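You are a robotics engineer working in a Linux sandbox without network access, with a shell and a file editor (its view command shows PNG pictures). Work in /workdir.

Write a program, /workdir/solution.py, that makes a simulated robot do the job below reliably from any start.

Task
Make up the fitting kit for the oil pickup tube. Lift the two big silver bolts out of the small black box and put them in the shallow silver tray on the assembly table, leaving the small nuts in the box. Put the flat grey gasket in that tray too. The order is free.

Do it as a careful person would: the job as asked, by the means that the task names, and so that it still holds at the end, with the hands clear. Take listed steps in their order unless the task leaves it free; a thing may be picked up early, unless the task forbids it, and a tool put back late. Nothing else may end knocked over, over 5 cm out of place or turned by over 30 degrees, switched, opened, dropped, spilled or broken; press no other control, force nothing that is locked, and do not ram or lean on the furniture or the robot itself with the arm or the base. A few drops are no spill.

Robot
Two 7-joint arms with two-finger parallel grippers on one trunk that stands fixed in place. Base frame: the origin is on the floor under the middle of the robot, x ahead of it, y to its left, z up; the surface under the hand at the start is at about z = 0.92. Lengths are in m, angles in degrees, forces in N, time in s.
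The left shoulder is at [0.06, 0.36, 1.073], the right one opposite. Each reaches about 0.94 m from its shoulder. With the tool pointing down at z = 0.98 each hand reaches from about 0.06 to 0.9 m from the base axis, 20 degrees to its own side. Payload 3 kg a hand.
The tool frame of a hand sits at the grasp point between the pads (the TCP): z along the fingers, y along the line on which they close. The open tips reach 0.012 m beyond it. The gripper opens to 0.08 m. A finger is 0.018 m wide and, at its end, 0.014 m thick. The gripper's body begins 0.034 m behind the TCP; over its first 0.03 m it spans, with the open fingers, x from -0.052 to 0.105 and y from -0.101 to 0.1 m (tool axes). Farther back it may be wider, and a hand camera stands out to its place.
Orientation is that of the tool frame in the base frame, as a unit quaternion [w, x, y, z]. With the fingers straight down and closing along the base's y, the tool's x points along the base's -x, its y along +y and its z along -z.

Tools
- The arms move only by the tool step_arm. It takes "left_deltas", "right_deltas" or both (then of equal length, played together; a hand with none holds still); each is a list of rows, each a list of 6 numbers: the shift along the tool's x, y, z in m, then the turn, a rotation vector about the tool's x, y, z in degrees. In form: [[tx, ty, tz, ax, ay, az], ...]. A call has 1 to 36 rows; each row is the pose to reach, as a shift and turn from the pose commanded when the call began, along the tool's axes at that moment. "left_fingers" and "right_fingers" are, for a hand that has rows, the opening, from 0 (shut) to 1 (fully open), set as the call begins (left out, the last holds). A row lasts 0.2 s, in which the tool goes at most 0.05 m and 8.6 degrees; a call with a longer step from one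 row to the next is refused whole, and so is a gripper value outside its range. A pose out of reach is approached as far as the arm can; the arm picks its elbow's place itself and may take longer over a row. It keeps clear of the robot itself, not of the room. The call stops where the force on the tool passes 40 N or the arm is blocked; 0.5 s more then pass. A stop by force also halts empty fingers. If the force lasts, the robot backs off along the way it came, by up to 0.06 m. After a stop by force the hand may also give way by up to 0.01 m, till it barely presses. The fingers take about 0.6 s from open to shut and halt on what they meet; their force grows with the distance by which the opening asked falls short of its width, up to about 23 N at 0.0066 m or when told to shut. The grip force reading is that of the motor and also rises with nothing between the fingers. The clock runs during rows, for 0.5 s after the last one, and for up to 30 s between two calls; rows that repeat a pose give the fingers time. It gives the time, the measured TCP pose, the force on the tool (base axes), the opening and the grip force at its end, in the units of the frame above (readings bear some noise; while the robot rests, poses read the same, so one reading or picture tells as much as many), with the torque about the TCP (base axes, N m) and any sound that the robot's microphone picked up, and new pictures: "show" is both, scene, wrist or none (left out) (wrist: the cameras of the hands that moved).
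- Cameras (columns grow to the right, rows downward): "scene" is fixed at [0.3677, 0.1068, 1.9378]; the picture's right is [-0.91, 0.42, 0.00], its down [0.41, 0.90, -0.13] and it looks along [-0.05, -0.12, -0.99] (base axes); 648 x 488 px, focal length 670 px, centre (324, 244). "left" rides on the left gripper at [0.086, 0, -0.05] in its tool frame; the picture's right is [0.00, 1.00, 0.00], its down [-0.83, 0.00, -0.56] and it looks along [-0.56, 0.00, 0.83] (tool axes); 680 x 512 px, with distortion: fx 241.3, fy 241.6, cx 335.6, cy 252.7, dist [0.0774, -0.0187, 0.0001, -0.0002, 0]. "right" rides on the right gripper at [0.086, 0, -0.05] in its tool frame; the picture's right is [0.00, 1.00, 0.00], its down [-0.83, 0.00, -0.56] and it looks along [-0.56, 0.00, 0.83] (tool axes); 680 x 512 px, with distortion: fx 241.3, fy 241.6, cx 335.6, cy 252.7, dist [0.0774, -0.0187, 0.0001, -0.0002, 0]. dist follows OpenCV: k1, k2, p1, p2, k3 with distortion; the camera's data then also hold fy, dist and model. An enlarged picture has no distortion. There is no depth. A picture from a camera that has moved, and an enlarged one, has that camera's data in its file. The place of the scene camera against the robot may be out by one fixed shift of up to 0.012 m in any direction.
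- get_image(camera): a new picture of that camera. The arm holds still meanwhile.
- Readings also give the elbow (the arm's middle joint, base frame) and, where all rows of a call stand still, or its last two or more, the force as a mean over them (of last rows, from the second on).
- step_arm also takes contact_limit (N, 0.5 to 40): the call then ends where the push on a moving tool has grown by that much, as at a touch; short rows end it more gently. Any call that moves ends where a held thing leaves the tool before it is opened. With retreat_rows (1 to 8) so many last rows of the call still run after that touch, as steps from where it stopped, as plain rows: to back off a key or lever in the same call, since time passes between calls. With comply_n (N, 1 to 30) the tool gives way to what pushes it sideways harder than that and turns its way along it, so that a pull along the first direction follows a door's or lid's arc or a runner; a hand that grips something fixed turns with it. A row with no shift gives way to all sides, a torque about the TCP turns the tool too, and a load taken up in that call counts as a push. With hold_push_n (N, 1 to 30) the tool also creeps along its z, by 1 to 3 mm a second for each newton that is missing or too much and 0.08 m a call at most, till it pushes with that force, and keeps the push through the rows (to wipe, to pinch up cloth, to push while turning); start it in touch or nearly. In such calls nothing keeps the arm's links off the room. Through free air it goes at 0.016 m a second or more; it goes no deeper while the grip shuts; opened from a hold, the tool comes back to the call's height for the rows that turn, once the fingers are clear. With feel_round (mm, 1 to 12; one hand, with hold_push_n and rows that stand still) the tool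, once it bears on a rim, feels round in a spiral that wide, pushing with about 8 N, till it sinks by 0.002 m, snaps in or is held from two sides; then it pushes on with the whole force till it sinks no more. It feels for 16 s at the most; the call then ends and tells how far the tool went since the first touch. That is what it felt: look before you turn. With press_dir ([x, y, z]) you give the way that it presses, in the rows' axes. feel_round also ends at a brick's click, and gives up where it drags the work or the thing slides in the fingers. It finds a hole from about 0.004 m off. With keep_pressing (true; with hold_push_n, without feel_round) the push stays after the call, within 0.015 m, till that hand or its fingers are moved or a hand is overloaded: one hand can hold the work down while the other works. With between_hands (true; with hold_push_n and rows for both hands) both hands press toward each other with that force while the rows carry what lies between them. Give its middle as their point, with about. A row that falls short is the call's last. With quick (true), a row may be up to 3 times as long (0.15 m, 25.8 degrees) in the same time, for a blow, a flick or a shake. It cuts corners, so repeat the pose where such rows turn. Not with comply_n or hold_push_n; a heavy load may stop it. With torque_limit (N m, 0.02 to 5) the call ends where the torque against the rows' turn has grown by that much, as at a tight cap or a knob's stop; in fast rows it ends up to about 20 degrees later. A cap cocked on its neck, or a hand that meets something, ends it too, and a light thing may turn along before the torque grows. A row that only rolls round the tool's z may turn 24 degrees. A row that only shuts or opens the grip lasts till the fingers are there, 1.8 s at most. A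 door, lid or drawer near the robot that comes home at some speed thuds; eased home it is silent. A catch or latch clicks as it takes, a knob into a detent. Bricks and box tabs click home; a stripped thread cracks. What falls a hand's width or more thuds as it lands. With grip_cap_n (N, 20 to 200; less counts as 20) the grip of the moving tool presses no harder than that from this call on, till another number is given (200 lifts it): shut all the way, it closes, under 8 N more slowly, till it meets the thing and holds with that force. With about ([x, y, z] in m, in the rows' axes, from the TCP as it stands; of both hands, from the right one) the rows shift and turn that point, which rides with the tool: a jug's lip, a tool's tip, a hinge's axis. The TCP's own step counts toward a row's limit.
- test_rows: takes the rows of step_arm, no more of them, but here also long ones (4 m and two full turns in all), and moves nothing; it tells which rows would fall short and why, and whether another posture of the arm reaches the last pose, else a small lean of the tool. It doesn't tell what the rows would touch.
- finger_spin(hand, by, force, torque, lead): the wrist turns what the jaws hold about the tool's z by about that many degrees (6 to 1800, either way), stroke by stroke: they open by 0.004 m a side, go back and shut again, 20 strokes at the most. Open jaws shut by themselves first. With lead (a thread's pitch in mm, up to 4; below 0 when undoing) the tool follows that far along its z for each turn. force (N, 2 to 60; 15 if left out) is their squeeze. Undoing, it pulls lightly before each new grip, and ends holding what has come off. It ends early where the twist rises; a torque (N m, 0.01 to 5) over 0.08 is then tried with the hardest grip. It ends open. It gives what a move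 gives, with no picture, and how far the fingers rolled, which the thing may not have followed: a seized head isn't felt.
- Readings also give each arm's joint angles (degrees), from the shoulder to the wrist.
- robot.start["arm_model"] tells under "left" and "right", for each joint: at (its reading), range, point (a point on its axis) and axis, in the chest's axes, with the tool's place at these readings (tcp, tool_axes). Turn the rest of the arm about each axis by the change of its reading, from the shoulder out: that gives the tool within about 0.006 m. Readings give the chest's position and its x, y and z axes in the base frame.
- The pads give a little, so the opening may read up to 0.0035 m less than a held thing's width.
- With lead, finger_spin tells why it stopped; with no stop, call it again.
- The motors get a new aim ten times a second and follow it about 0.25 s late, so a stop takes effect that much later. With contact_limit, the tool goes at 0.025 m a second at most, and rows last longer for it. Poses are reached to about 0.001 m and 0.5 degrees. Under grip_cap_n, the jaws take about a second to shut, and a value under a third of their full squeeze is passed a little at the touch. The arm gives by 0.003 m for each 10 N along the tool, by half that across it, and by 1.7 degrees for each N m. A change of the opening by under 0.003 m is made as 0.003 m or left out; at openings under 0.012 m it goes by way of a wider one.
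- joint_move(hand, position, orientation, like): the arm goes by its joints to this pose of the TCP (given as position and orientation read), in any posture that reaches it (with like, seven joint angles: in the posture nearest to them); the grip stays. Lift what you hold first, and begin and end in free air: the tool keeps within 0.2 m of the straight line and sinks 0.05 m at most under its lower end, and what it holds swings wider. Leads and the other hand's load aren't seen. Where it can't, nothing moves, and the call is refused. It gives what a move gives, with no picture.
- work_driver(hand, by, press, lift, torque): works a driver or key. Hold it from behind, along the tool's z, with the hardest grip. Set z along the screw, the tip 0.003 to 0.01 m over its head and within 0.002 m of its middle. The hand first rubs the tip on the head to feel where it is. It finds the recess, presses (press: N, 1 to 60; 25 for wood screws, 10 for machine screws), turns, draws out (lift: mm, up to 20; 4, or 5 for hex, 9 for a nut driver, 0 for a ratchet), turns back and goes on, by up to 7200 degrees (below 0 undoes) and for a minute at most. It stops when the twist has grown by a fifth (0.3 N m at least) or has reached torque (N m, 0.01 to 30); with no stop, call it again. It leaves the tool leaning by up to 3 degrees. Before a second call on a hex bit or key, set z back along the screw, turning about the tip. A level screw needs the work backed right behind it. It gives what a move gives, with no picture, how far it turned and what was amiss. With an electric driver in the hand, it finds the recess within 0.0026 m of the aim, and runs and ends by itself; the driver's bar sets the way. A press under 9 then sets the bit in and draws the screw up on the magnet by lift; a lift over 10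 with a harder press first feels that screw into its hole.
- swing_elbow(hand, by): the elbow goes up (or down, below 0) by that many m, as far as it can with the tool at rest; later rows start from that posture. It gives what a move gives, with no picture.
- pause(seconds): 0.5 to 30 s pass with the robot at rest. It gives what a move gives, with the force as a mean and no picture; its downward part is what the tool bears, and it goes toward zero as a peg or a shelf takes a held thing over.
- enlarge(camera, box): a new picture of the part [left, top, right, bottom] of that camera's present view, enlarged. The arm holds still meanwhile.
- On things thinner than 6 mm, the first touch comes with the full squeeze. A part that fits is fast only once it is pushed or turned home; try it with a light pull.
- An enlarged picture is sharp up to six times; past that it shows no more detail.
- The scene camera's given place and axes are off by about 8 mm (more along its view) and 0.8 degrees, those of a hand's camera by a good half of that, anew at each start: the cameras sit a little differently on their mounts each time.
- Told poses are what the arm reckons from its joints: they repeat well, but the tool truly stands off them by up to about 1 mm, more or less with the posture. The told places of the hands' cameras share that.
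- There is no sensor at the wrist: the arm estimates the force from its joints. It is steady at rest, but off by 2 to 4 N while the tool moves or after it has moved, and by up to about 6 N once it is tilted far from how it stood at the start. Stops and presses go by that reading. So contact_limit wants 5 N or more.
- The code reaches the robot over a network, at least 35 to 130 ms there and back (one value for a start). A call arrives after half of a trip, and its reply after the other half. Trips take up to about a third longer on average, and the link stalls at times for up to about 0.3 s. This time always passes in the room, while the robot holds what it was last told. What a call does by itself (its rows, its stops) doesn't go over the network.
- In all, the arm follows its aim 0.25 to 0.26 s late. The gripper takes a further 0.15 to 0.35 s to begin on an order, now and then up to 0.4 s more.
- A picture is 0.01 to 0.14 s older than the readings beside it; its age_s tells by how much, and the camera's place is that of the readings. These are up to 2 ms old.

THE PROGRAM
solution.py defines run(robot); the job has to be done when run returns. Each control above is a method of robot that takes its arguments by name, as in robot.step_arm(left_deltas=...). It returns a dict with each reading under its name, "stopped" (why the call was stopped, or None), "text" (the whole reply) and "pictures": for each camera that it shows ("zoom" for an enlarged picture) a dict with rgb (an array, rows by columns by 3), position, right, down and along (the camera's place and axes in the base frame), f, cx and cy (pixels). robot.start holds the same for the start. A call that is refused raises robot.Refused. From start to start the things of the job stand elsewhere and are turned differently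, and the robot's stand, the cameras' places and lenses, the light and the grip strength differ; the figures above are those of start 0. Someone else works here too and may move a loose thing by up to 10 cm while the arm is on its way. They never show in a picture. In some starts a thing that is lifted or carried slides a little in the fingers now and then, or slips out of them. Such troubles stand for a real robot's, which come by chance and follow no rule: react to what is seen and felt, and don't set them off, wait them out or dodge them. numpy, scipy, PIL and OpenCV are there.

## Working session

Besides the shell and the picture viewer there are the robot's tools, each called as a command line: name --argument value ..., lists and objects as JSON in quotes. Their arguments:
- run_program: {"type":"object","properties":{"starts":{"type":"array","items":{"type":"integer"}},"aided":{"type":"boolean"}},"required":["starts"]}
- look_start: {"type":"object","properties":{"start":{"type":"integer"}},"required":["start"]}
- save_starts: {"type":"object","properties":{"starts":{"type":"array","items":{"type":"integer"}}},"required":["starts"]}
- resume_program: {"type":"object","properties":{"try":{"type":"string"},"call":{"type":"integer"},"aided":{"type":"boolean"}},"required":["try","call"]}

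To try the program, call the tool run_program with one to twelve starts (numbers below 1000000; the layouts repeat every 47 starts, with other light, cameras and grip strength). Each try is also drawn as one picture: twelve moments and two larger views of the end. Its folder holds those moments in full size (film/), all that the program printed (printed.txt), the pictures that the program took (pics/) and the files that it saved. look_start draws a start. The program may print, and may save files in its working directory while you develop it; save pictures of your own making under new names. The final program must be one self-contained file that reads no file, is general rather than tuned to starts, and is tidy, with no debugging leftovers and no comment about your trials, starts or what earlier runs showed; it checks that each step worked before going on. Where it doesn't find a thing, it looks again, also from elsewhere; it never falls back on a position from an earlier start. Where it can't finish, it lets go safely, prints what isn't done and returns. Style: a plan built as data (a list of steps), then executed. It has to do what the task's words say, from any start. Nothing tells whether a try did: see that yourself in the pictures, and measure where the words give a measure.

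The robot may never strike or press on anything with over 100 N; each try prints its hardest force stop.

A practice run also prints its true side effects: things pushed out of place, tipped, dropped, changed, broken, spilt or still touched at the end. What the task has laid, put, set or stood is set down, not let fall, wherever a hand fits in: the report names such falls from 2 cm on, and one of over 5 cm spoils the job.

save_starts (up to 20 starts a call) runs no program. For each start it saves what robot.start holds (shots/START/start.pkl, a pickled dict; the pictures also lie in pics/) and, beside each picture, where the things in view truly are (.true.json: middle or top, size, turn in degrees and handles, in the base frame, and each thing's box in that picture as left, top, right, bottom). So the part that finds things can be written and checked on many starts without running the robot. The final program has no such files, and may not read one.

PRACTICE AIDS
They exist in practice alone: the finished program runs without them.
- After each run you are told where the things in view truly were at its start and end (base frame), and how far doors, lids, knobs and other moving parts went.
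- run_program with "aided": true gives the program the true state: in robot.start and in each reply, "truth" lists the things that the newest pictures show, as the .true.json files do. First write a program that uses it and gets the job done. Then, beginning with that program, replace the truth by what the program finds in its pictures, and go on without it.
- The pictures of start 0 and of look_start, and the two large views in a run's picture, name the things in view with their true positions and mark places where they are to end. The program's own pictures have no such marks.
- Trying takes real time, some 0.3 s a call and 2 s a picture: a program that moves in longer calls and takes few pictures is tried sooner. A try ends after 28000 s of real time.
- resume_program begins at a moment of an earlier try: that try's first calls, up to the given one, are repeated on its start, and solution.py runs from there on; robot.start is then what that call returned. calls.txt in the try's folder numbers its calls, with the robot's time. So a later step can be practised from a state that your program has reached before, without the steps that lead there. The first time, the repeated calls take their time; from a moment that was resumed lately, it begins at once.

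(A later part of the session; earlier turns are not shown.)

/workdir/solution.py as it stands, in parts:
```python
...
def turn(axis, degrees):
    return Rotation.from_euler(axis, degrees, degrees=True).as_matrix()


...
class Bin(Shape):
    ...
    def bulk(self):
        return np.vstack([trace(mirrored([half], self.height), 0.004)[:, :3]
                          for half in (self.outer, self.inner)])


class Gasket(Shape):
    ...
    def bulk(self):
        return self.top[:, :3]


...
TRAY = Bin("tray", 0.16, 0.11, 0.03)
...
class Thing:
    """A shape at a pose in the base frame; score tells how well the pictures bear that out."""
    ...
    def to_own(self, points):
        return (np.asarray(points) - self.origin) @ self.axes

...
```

run_program --starts '[37,38,39,40,41,42,43,44,45,46]'

```text
start 37: the program ran to its end; ended at 178 s after 107 calls; force stops 0; side effects: none; picture: runs/031_start37/film.png
truly, at the start (base frame, m): flange bolt middle [0.365, -0.08, 0.947], turned -90.0 degrees; parts tray middle [0.508, -0.202, 0.935], turned 126.0 degrees; flange bolt middle [0.315, -0.02, 0.947], turned -90.0 degrees; flange gasket middle [0.675, -0.153, 0.921], turned -15.0 degrees; nut middle [0.305, -0.085, 0.928], turned -90.0 degrees; nut middle [0.375, -0.015, 0.928], turned -90.0 degrees; nut middle [0.34, -0.05, 0.928], turned -90.0 degrees; seal bag middle [0.681, 0.044, 0.923], turned -90.0 degrees; empty plastic bag middle [0.656, -0.038, 0.925], its own corners [[0.611, 0.008, 0.938], [0.587, -0.02, 0.923], [0.696, -0.094, 0.92], [0.725, -0.056, 0.922]], 71% lying open; dead blow mallet middle [0.734, 0.383, 0.951], turned -89.0 degrees; lid middle [0.935, 0.243, 1.118], turned -115.0 degrees; oil pickup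 tube middle [0.795, -0.123, 0.938], turned -90.0 degrees; water bottle middle [0.935, 0.243, 1.021], turned -115.0 degrees; parts tray middle [0.34, -0.05, 0.947], turned -90.0 degrees; sponge middle [0.535, 0.45, 0.936]; long flange bolt middle [0.878, -0.199, 0.945], turned -56.0 degrees
truly, at the end (base frame, m): flange bolt middle [0.522, -0.256, 0.947], turned -94.0 degrees; parts tray middle [0.51, -0.201, 0.935], turned 126.0 degrees; flange bolt middle [0.56, -0.227, 0.947], turned -104.0 degrees; flange gasket middle [0.508, -0.202, 0.925], turned -54.0 degrees; nut middle [0.305, -0.085, 0.928], turned -90.0 degrees; nut middle [0.375, -0.015, 0.928], turned -90.0 degrees; nut middle [0.34, -0.05, 0.928], turned -90.0 degrees; sponge middle [0.535, 0.45, 0.936]; fuel injector middle [0.525, 0.68, 0.995], turned -90.0 degrees; piston middle [0.62, 0.57, 0.972], turned -70.0 degrees
The gasket and both bolts are in the tray.

start 38: the program ran to its end; ended at 178 s after 106 calls; force stops 0; side effects: none; picture: runs/031_start38/film.png
truly, at the start (base frame, m): flange bolt middle [0.465, -0.03, 0.947], turned -90.0 degrees; parts tray middle [0.615, 0.102, 0.935], turned 1.0 degrees; flange bolt middle [0.415, 0.03, 0.947], turned -90.0 degrees; flange gasket middle [0.778, -0.123, 0.921], turned -103.0 degrees; nut middle [0.405, -0.035, 0.928], turned -90.0 degrees; nut middle [0.475, 0.035, 0.928], turned -90.0 degrees; nut middle [0.44, 0.0, 0.928], turned -90.0 degrees; dead blow mallet middle [0.834, 0.433, 0.951], turned -89.0 degrees; seal bag middle [0.781, 0.094, 0.923], turned -90.0 degrees; sponge middle [0.635, 0.5, 0.936]; parts tray middle [0.44, 0.0, 0.947], turned -90.0 degrees; empty plastic bag middle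 [0.756, 0.012, 0.925], its own corners [[0.711, 0.058, 0.938], [0.687, 0.03, 0.923], [0.796, -0.045, 0.92], [0.825, -0.006, 0.922]], 71% lying open; lid middle [1.035, 0.293, 1.118], turned -115.0 degrees
truly, at the end (base frame, m): flange bolt middle [0.575, 0.076, 0.947], turned -59.0 degrees; parts tray middle [0.615, 0.101, 0.935], turned 1.0 degrees; flange bolt middle [0.664, 0.126, 0.947], turned -134.0 degrees; flange gasket middle [0.614, 0.111, 0.925], turned -28.0 degrees; nut middle [0.405, -0.035, 0.928], turned -90.0 degrees; nut middle [0.475, 0.035, 0.928], turned -90.0 degrees; nut middle [0.44, 0.0, 0.928], turned -90.0 degrees; sponge middle [0.635, 0.5, 0.936]; fuel injector middle [0.625, 0.73, 0.995], turned -90.0 degrees; piston middle [0.72, 0.62, 0.972], turned -70.0 degrees
The gasket and both bolts are in the tray.

start 39: the program ran to its end; ended at 174 s after 107 calls; force stops 0; side effects: none; picture: runs/031_start39/film.png
truly, at the start (base frame, m): flange bolt middle [0.415, -0.03, 0.947], turned -90.0 degrees; parts tray middle [0.445, -0.149, 0.935], turned -169.0 degrees; flange bolt middle [0.365, 0.03, 0.947], turned -90.0 degrees; flange gasket middle [0.587, -0.073, 0.921], turned -91.0 degrees; nut middle [0.355, -0.035, 0.928], turned -90.0 degrees; nut middle [0.425, 0.035, 0.928], turned -90.0 degrees; nut middle [0.39, 0.0, 0.928], turned -90.0 degrees; seal bag middle [0.731, 0.094, 0.923], turned -90.0 degrees; dead blow mallet middle [0.784, 0.433, 0.951], turned -89.0 degrees; empty plastic bag middle [0.706, 0.012, 0.925], its own corners [[0.661, 0.058, 0.938], [0.637, 0.03, 0.923], [0.746, -0.044, 0.92], [0.775, -0.006, 0.922]], 71% lying open; lid middle [0.985, 0.293, 1.118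], turned -115.0 degrees; water bottle middle [0.985, 0.293, 1.021], turned -115.0 degrees; sponge middle [0.585, 0.5, 0.936]; parts tray middle [0.39, 0.0, 0.947], turned -90.0 degrees; oil pickup tube middle [0.845, -0.073, 0.938], turned -90.0 degrees
truly, at the end (base frame, m): flange bolt middle [0.411, -0.18, 0.947], turned -65.0 degrees; parts tray middle [0.446, -0.148, 0.935], turned -169.0 degrees; flange bolt middle [0.492, -0.121, 0.947], turned -95.0 degrees; flange gasket middle [0.444, -0.141, 0.925], turned -20.0 degrees; nut middle [0.355, -0.035, 0.928], turned -90.0 degrees; nut middle [0.425, 0.035, 0.928], turned -90.0 degrees; nut middle [0.39, 0.0, 0.928], turned -90.0 degrees; sponge middle [0.585, 0.5, 0.936]; piston middle [0.67, 0.62, 0.972], turned -70.0 degrees
The gasket and both bolts are in the tray.

start 40: the program ran to its end; ended at 177 s after 106 calls; force stops 0; side effects: none; picture: runs/031_start40/film.png
truly, at the start (base frame, m): flange bolt middle [0.465, -0.03, 0.947], turned -90.0 degrees; parts tray middle [0.66, -0.111, 0.935], turned -161.0 degrees; flange bolt middle [0.415, 0.03, 0.947], turned -90.0 degrees; flange gasket middle [0.801, -0.147, 0.921], turned -89.0 degrees; nut middle [0.405, -0.035, 0.928], turned -90.0 degrees; nut middle [0.475, 0.035, 0.928], turned -90.0 degrees; nut middle [0.44, 0.0, 0.928], turned -90.0 degrees; parts tray middle [0.44, 0.0, 0.947], turned -90.0 degrees; seal bag middle [0.781, 0.094, 0.923], turned -90.0 degrees; empty plastic bag middle [0.756, 0.012, 0.925], its own corners [[0.711, 0.058, 0.938], [0.687, 0.03, 0.923], [0.796, -0.044, 0.92], [0.825, -0.006, 0.922]], 71% lying open; sponge middle [0.635, 0.5, 0.936]; dead blow mallet middle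 [0.834, 0.433, 0.951], turned -89.0 degrees
truly, at the end (base frame, m): flange bolt middle [0.628, -0.14, 0.947], turned -86.0 degrees; parts tray middle [0.66, -0.111, 0.935], turned -161.0 degrees; flange bolt middle [0.657, -0.136, 0.947], turned -121.0 degrees; flange gasket middle [0.667, -0.1, 0.925], turned -11.0 degrees; nut middle [0.405, -0.035, 0.928], turned -90.0 degrees; nut middle [0.475, 0.035, 0.928], turned -90.0 degrees; nut middle [0.44, 0.0, 0.928], turned -90.0 degrees; sponge middle [0.635, 0.5, 0.936]; piston middle [0.72, 0.62, 0.972], turned -70.0 degrees
The gasket and both bolts are in the tray.

start 41: the program ran to its end; ended at 177 s after 106 calls; force stops 0; side effects: none; picture: runs/031_start41/film.png
truly, at the start (base frame, m): flange bolt middle [0.365, -0.03, 0.947], turned -90.0 degrees; parts tray middle [0.505, -0.082, 0.935], turned -95.0 degrees; flange bolt middle [0.315, 0.03, 0.947], turned -90.0 degrees; flange gasket middle [0.673, -0.146, 0.921], turned -14.0 degrees; nut middle [0.305, -0.035, 0.928], turned -90.0 degrees; nut middle [0.375, 0.035, 0.928], turned -90.0 degrees; nut middle [0.34, 0.0, 0.928], turned -90.0 degrees; seal bag middle [0.681, 0.094, 0.923], turned -90.0 degrees; empty plastic bag middle [0.656, 0.012, 0.925], its own corners [[0.611, 0.058, 0.938], [0.587, 0.03, 0.923], [0.696, -0.044, 0.92], [0.725, -0.006, 0.922]], 71% lying open; parts tray middle [0.34, 0.0, 0.947], turned -90.0 degrees; dead blow mallet middle [0.734, 0.433, 0.951], turned -89.0 degrees; sponge middle [0.535, 0.5, 0.936]; lid middle [0.935, 0.293, 1.118], turned -115.0 degrees
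truly, at the end (base frame, m): flange bolt middle [0.524, -0.043, 0.947], turned -91.0 degrees; parts tray middle [0.506, -0.082, 0.935], turned -95.0 degrees; flange bolt middle [0.529, -0.074, 0.947], turned -45.0 degrees; flange gasket middle [0.496, -0.094, 0.925], turned -65.0 degrees; nut middle [0.305, -0.035, 0.928], turned -90.0 degrees; nut middle [0.375, 0.035, 0.928], turned -90.0 degrees; nut middle [0.34, 0.0, 0.928], turned -90.0 degrees; sponge middle [0.535, 0.5, 0.936]; piston middle [0.62, 0.62, 0.972], turned -70.0 degrees
The gasket and both bolts are in the tray.

start 42: the program ran to its end; ended at 175 s after 106 calls; force stops 0; side effects: none; picture: runs/031_start42/film.png
truly, at the start (base frame, m): flange bolt middle [0.415, -0.03, 0.947], turned -90.0 degrees; parts tray middle [0.569, 0.126, 0.935], turned 76.0 degrees; flange bolt middle [0.365, 0.03, 0.947], turned -90.0 degrees; flange gasket middle [0.684, -0.167, 0.921], turned 116.0 degrees; nut middle [0.355, -0.035, 0.928], turned -90.0 degrees; nut middle [0.425, 0.035, 0.928], turned -90.0 degrees; nut middle [0.39, 0.0, 0.928], turned -90.0 degrees; parts tray middle [0.39, 0.0, 0.947], turned -90.0 degrees; seal bag middle [0.731, 0.094, 0.923], turned -90.0 degrees; sponge middle [0.585, 0.5, 0.936]; empty plastic bag middle [0.706, 0.012, 0.925], its own corners [[0.661, 0.058, 0.938], [0.637, 0.03, 0.923], [0.746, -0.044, 0.92], [0.775, -0.006, 0.922]], 71% lying open; dead blow mallet middle [0.784, 0.433, 0.951], turned -89.0 degrees
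truly, at the end (base frame, m): flange bolt middle [0.601, 0.158, 0.947], turned -129.0 degrees; parts tray middle [0.569, 0.126, 0.935], turned 76.0 degrees; flange bolt middle [0.535, 0.092, 0.947], turned -140.0 degrees; flange gasket middle [0.568, 0.126, 0.925], turned 136.0 degrees; nut middle [0.355, -0.035, 0.928], turned -90.0 degrees; nut middle [0.425, 0.035, 0.928], turned -90.0 degrees; nut middle [0.39, 0.0, 0.928], turned -90.0 degrees; sponge middle [0.585, 0.5, 0.936]; piston middle [0.67, 0.62, 0.972], turned -70.0 degrees; tappet middle [0.657, 0.71, 0.947], turned -90.0 degrees
The gasket and both bolts are in the tray.

start 43: the program ran to its end; ended at 173 s after 108 calls; force stops 0; side effects: none; picture: runs/031_start43/film.png
truly, at the start (base frame, m): flange bolt middle [0.465, 0.02, 0.947], turned -90.0 degrees; parts tray middle [0.599, 0.097, 0.935], turned 79.0 degrees; flange bolt middle [0.415, 0.08, 0.947], turned -90.0 degrees; flange gasket middle [0.682, -0.106, 0.921], turned 153.0 degrees; nut middle [0.405, 0.015, 0.928], turned -90.0 degrees; nut middle [0.475, 0.085, 0.928], turned -90.0 degrees; nut middle [0.44, 0.05, 0.928], turned -90.0 degrees; parts tray middle [0.44, 0.05, 0.947], turned -90.0 degrees; sponge middle [0.635, 0.55, 0.936]; empty plastic bag middle [0.756, 0.062, 0.925], its own corners [[0.711, 0.108, 0.938], [0.687, 0.08, 0.923], [0.796, 0.006, 0.92], [0.825, 0.044, 0.922]], 71% lying open; oil pickup tube middle [0.895, -0.023, 0.938], turned -90.0 degrees; seal bag middle [0.781, 0.144, 0.923], turned -90.0 degrees
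truly, at the end (base frame, m): flange bolt middle [0.593, 0.149, 0.947], turned -81.0 degrees; parts tray middle [0.599, 0.097, 0.935], turned 79.0 degrees; flange bolt middle [0.615, 0.053, 0.947], turned -142.0 degrees; flange gasket middle [0.592, 0.098, 0.925], turned -130.0 degrees; nut middle [0.405, 0.015, 0.928], turned -90.0 degrees; nut middle [0.475, 0.085, 0.928], turned -90.0 degrees; nut middle [0.44, 0.05, 0.928], turned -90.0 degrees; sponge middle [0.635, 0.55, 0.936]; fuel injector middle [0.625, 0.78, 0.995], turned -90.0 degrees
The gasket and both bolts are in the tray.

start 44: the program ran to its end; ended at 163 s after 106 calls; force stops 0; side effects: none; picture: runs/031_start44/film.png
truly, at the start (base frame, m): flange bolt middle [0.415, -0.08, 0.947], turned -90.0 degrees; parts tray middle [0.437, -0.236, 0.935], turned 180.0 degrees; flange bolt middle [0.365, -0.02, 0.947], turned -90.0 degrees; flange gasket middle [0.592, -0.215, 0.921], turned 65.0 degrees; nut middle [0.355, -0.085, 0.928], turned -90.0 degrees; nut middle [0.425, -0.015, 0.928], turned -90.0 degrees; nut middle [0.39, -0.05, 0.928], turned -90.0 degrees; parts tray middle [0.39, -0.05, 0.947], turned -90.0 degrees; empty plastic bag middle [0.706, -0.038, 0.925], its own corners [[0.661, 0.008, 0.938], [0.637, -0.02, 0.923], [0.746, -0.094, 0.92], [0.775, -0.056, 0.922]], 71% lying open; seal bag middle [0.731, 0.044, 0.923], turned -90.0 degrees
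truly, at the end (base frame, m): flange bolt middle [0.396, -0.26, 0.947], turned -66.0 degrees; parts tray middle [0.437, -0.237, 0.935], turned 180.0 degrees; flange bolt middle [0.487, -0.222, 0.947], turned -130.0 degrees; flange gasket middle [0.437, -0.227, 0.925], turned 150.0 degrees; nut middle [0.355, -0.085, 0.928], turned -90.0 degrees; nut middle [0.425, -0.015, 0.928], turned -90.0 degrees; nut middle [0.39, -0.05, 0.928], turned -90.0 degrees; sponge middle [0.585, 0.45, 0.936]; piston middle [0.67, 0.57, 0.972], turned -70.0 degrees
The gasket and both bolts are in the tray.

start 45: the program ran to its end; ended at 178 s after 98 calls; force stops 0; side effects: none; picture: runs/031_start45/film.png
truly, at the start (base frame, m): flange bolt middle [0.415, -0.03, 0.947], turned -90.0 degrees; parts tray middle [0.562, 0.203, 0.935], turned 106.0 degrees; flange bolt middle [0.365, 0.03, 0.947], turned -90.0 degrees; flange gasket middle [0.74, -0.19, 0.921], turned -73.0 degrees; nut middle [0.355, -0.035, 0.928], turned -90.0 degrees; nut middle [0.425, 0.035, 0.928], turned -90.0 degrees; nut middle [0.39, 0.0, 0.928], turned -90.0 degrees; dead blow mallet middle [0.784, 0.433, 0.951], turned -89.0 degrees; empty plastic bag middle [0.706, 0.012, 0.925], its own corners [[0.661, 0.058, 0.938], [0.637, 0.03, 0.923], [0.746, -0.044, 0.92], [0.775, -0.006, 0.922]], 71% lying open; lid middle [0.985, 0.293, 1.118], turned -115.0 degrees; parts tray middle [0.39, 0.0, 0.947], turned -90.0 degrees; sponge middle [0.585, 0.5, 0.936]; seal bag middle [0.731, 0.094, 0.923], turned -90.0 degrees; oil pickup tube middle [0.845, -0.073, 0.938], turned -90.0 degrees; water bottle middle [0.985, 0.293, 1.021], turned -115.0 degrees; piston middle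 [0.67, 0.62, 0.972], turned -70.0 degrees
truly, at the end (base frame, m): flange bolt middle [0.573, 0.244, 0.947], turned -59.0 degrees; parts tray middle [0.561, 0.201, 0.935], turned 106.0 degrees; flange bolt middle [0.56, 0.148, 0.947], turned -104.0 degrees; flange gasket middle [0.55, 0.212, 0.925], turned -44.0 degrees; nut middle [0.355, -0.035, 0.928], turned -90.0 degrees; nut middle [0.425, 0.035, 0.928], turned -90.0 degrees; nut middle [0.39, 0.0, 0.928], turned -90.0 degrees; sponge middle [0.585, 0.5, 0.936]; fuel injector middle [0.575, 0.73, 0.995], turned -90.0 degrees; piston middle [0.67, 0.62, 0.972], turned -70.0 degrees
The gasket and both bolts are in the tray.

start 46: the program ran to its end; ended at 168 s after 97 calls; force stops 0; side effects: none; picture: runs/031_start46/film.png
truly, at the start (base frame, m): flange bolt middle [0.415, -0.08, 0.947], turned -90.0 degrees; parts tray middle [0.556, 0.009, 0.935], turned -80.0 degrees; flange bolt middle [0.365, -0.02, 0.947], turned -90.0 degrees; flange gasket middle [0.633, -0.246, 0.921], turned 110.0 degrees; nut middle [0.355, -0.085, 0.928], turned -90.0 degrees; nut middle [0.425, -0.015, 0.928], turned -90.0 degrees; nut middle [0.39, -0.05, 0.928], turned -90.0 degrees; dead blow mallet middle [0.784, 0.383, 0.951], turned -89.0 degrees; seal bag middle [0.731, 0.044, 0.923], turned -90.0 degrees; empty plastic bag middle [0.706, -0.038, 0.925], its own corners [[0.661, 0.008, 0.938], [0.637, -0.02, 0.923], [0.746, -0.094, 0.92], [0.775, -0.056, 0.922]], 71% lying open; sponge middle [0.585, 0.45, 0.936]; parts tray middle [0.39, -0.05, 0.947], turned -90.0 degrees; oil pickup tube middle [0.845, -0.123, 0.938], turned -90.0 degrees; lid middle [0.985, 0.243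, 1.118], turned -115.0 degrees; long flange bolt middle [0.928, -0.199, 0.945], turned -56.0 degrees; long flange bolt middle [0.929, -0.183, 0.945], turned -67.0 degrees
truly, at the end (base frame, m): flange bolt middle [0.548, -0.043, 0.947], turned -95.0 degrees; parts tray middle [0.556, 0.009, 0.935], turned -80.0 degrees; flange bolt middle [0.572, 0.052, 0.947], turned -115.0 degrees; flange gasket middle [0.548, 0.007, 0.925], turned 131.0 degrees; nut middle [0.355, -0.085, 0.928], turned -90.0 degrees; nut middle [0.425, -0.015, 0.928], turned -90.0 degrees; nut middle [0.39, -0.05, 0.928], turned -90.0 degrees; sponge middle [0.585, 0.45, 0.936]; fuel injector middle [0.575, 0.68, 0.995], turned -90.0 degrees; piston middle [0.67, 0.57, 0.972], turned -70.0 degrees; tappet middle [0.657, 0.66, 0.947], turned -90.0 degrees; tappet middle [0.661, 0.705, 0.947], turned -90.0 degrees
The gasket and both bolts are in the tray.
```

```bash
cd /workdir/dev; python3 - <<'E'
import numpy as np,cv2,sol as g
D={37:((.51,-.201,126),(.522,-.256),(.56,-.227),(.508,-.202,-54)),38:((.615,.101,1),(.575,.076),(.664,.126),(.614,.111,-28)),
39:((.446,-.148,-169),(.411,-.18),(.492,-.121),(.444,-.141,-20)),40:((.66,-.111,-161),(.628,-.14),(.657,-.136),(.667,-.1,-11)),
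41:((.506,-.082,-95),(.524,-.043),(.529,-.074),(.496,-.094,-65)),42:((.569,.126,76),(.601,.158),(.535,.092),(.568,.126,136)),
43:((.599,.097,79),(.593,.149),(.615,.053),(.592,.098,-130)),44:((.437,-.237,180),(.396,-.26),(.487,-.222),(.437,-.227,150)),
45:((.561,.201,106),(.573,.244),(.56,.148),(.55,.212,-44)),46:((.556,.009,-80),(.548,-.043),(.572,.052),(.548,.007,131))}
ims=[]
for s,(t,a,b,k) in D.items():
    T=g.Thing(g.TRAY,np.r_[t[:2],.92],g.turn('z',t[2]));K=g.Thing(g.GASKET,np.r_[k[:2],.924],g.turn('z',k[2]))
    m=lambda p:(g.TRAY.inner-np.abs(T.to_own(p)[...,:2])).min()*1000
    print(s,'mm inside the walls: bolts %.0f %.0f gasket %.0f'%(m(np.r_[a,0])-11.7,m(np.r_[b,0])-11.7,m(K.bulk())))
    im=cv2.resize(cv2.imread(f'/workdir/runs/031_start{s}/film.png')[400:600,985:1255],(405,300),interpolation=cv2.INTER_CUBIC)
    cv2.putText(im,str(s),(8,290),0,.8,(0,255,255),2);ims.append(im)
cv2.imwrite('m.png',np.vstack([np.hstack(ims[:5]),np.hstack(ims[5:])]))
E
md5sum ../solution.py
```

```text
37 mm inside the walls: bolts 13 14 gasket 29
38 mm inside the walls: bolts 15 15 gasket 13
39 mm inside the walls: bolts 15 14 gasket 14
40 mm inside the walls: bolts 22 17 gasket 14
41 mm inside the walls: bolts 24 17 gasket 13
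42 mm inside the walls: bolts 16 15 gasket 8
43 mm inside the walls: bolts 14 15 gasket 16
44 mm inside the walls: bolts 16 14 gasket 12
45 mm inside the walls: bolts 16 14 gasket 15
46 mm inside the walls: bolts 14 16 gasket 13
aa012946ae259c9d284939df8a99663c  ../solution.py
```

View /workdir/dev/m.png

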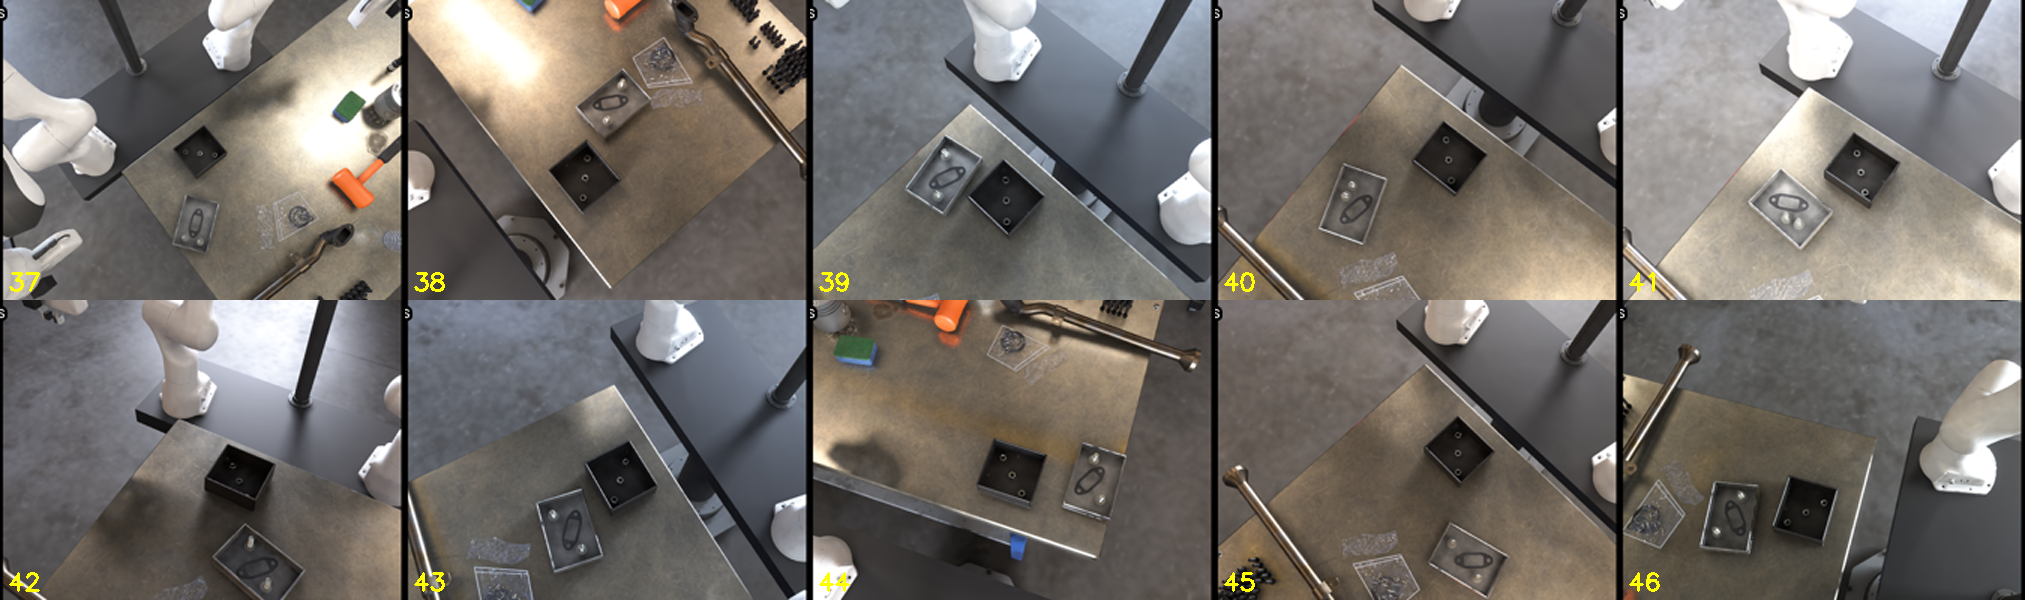

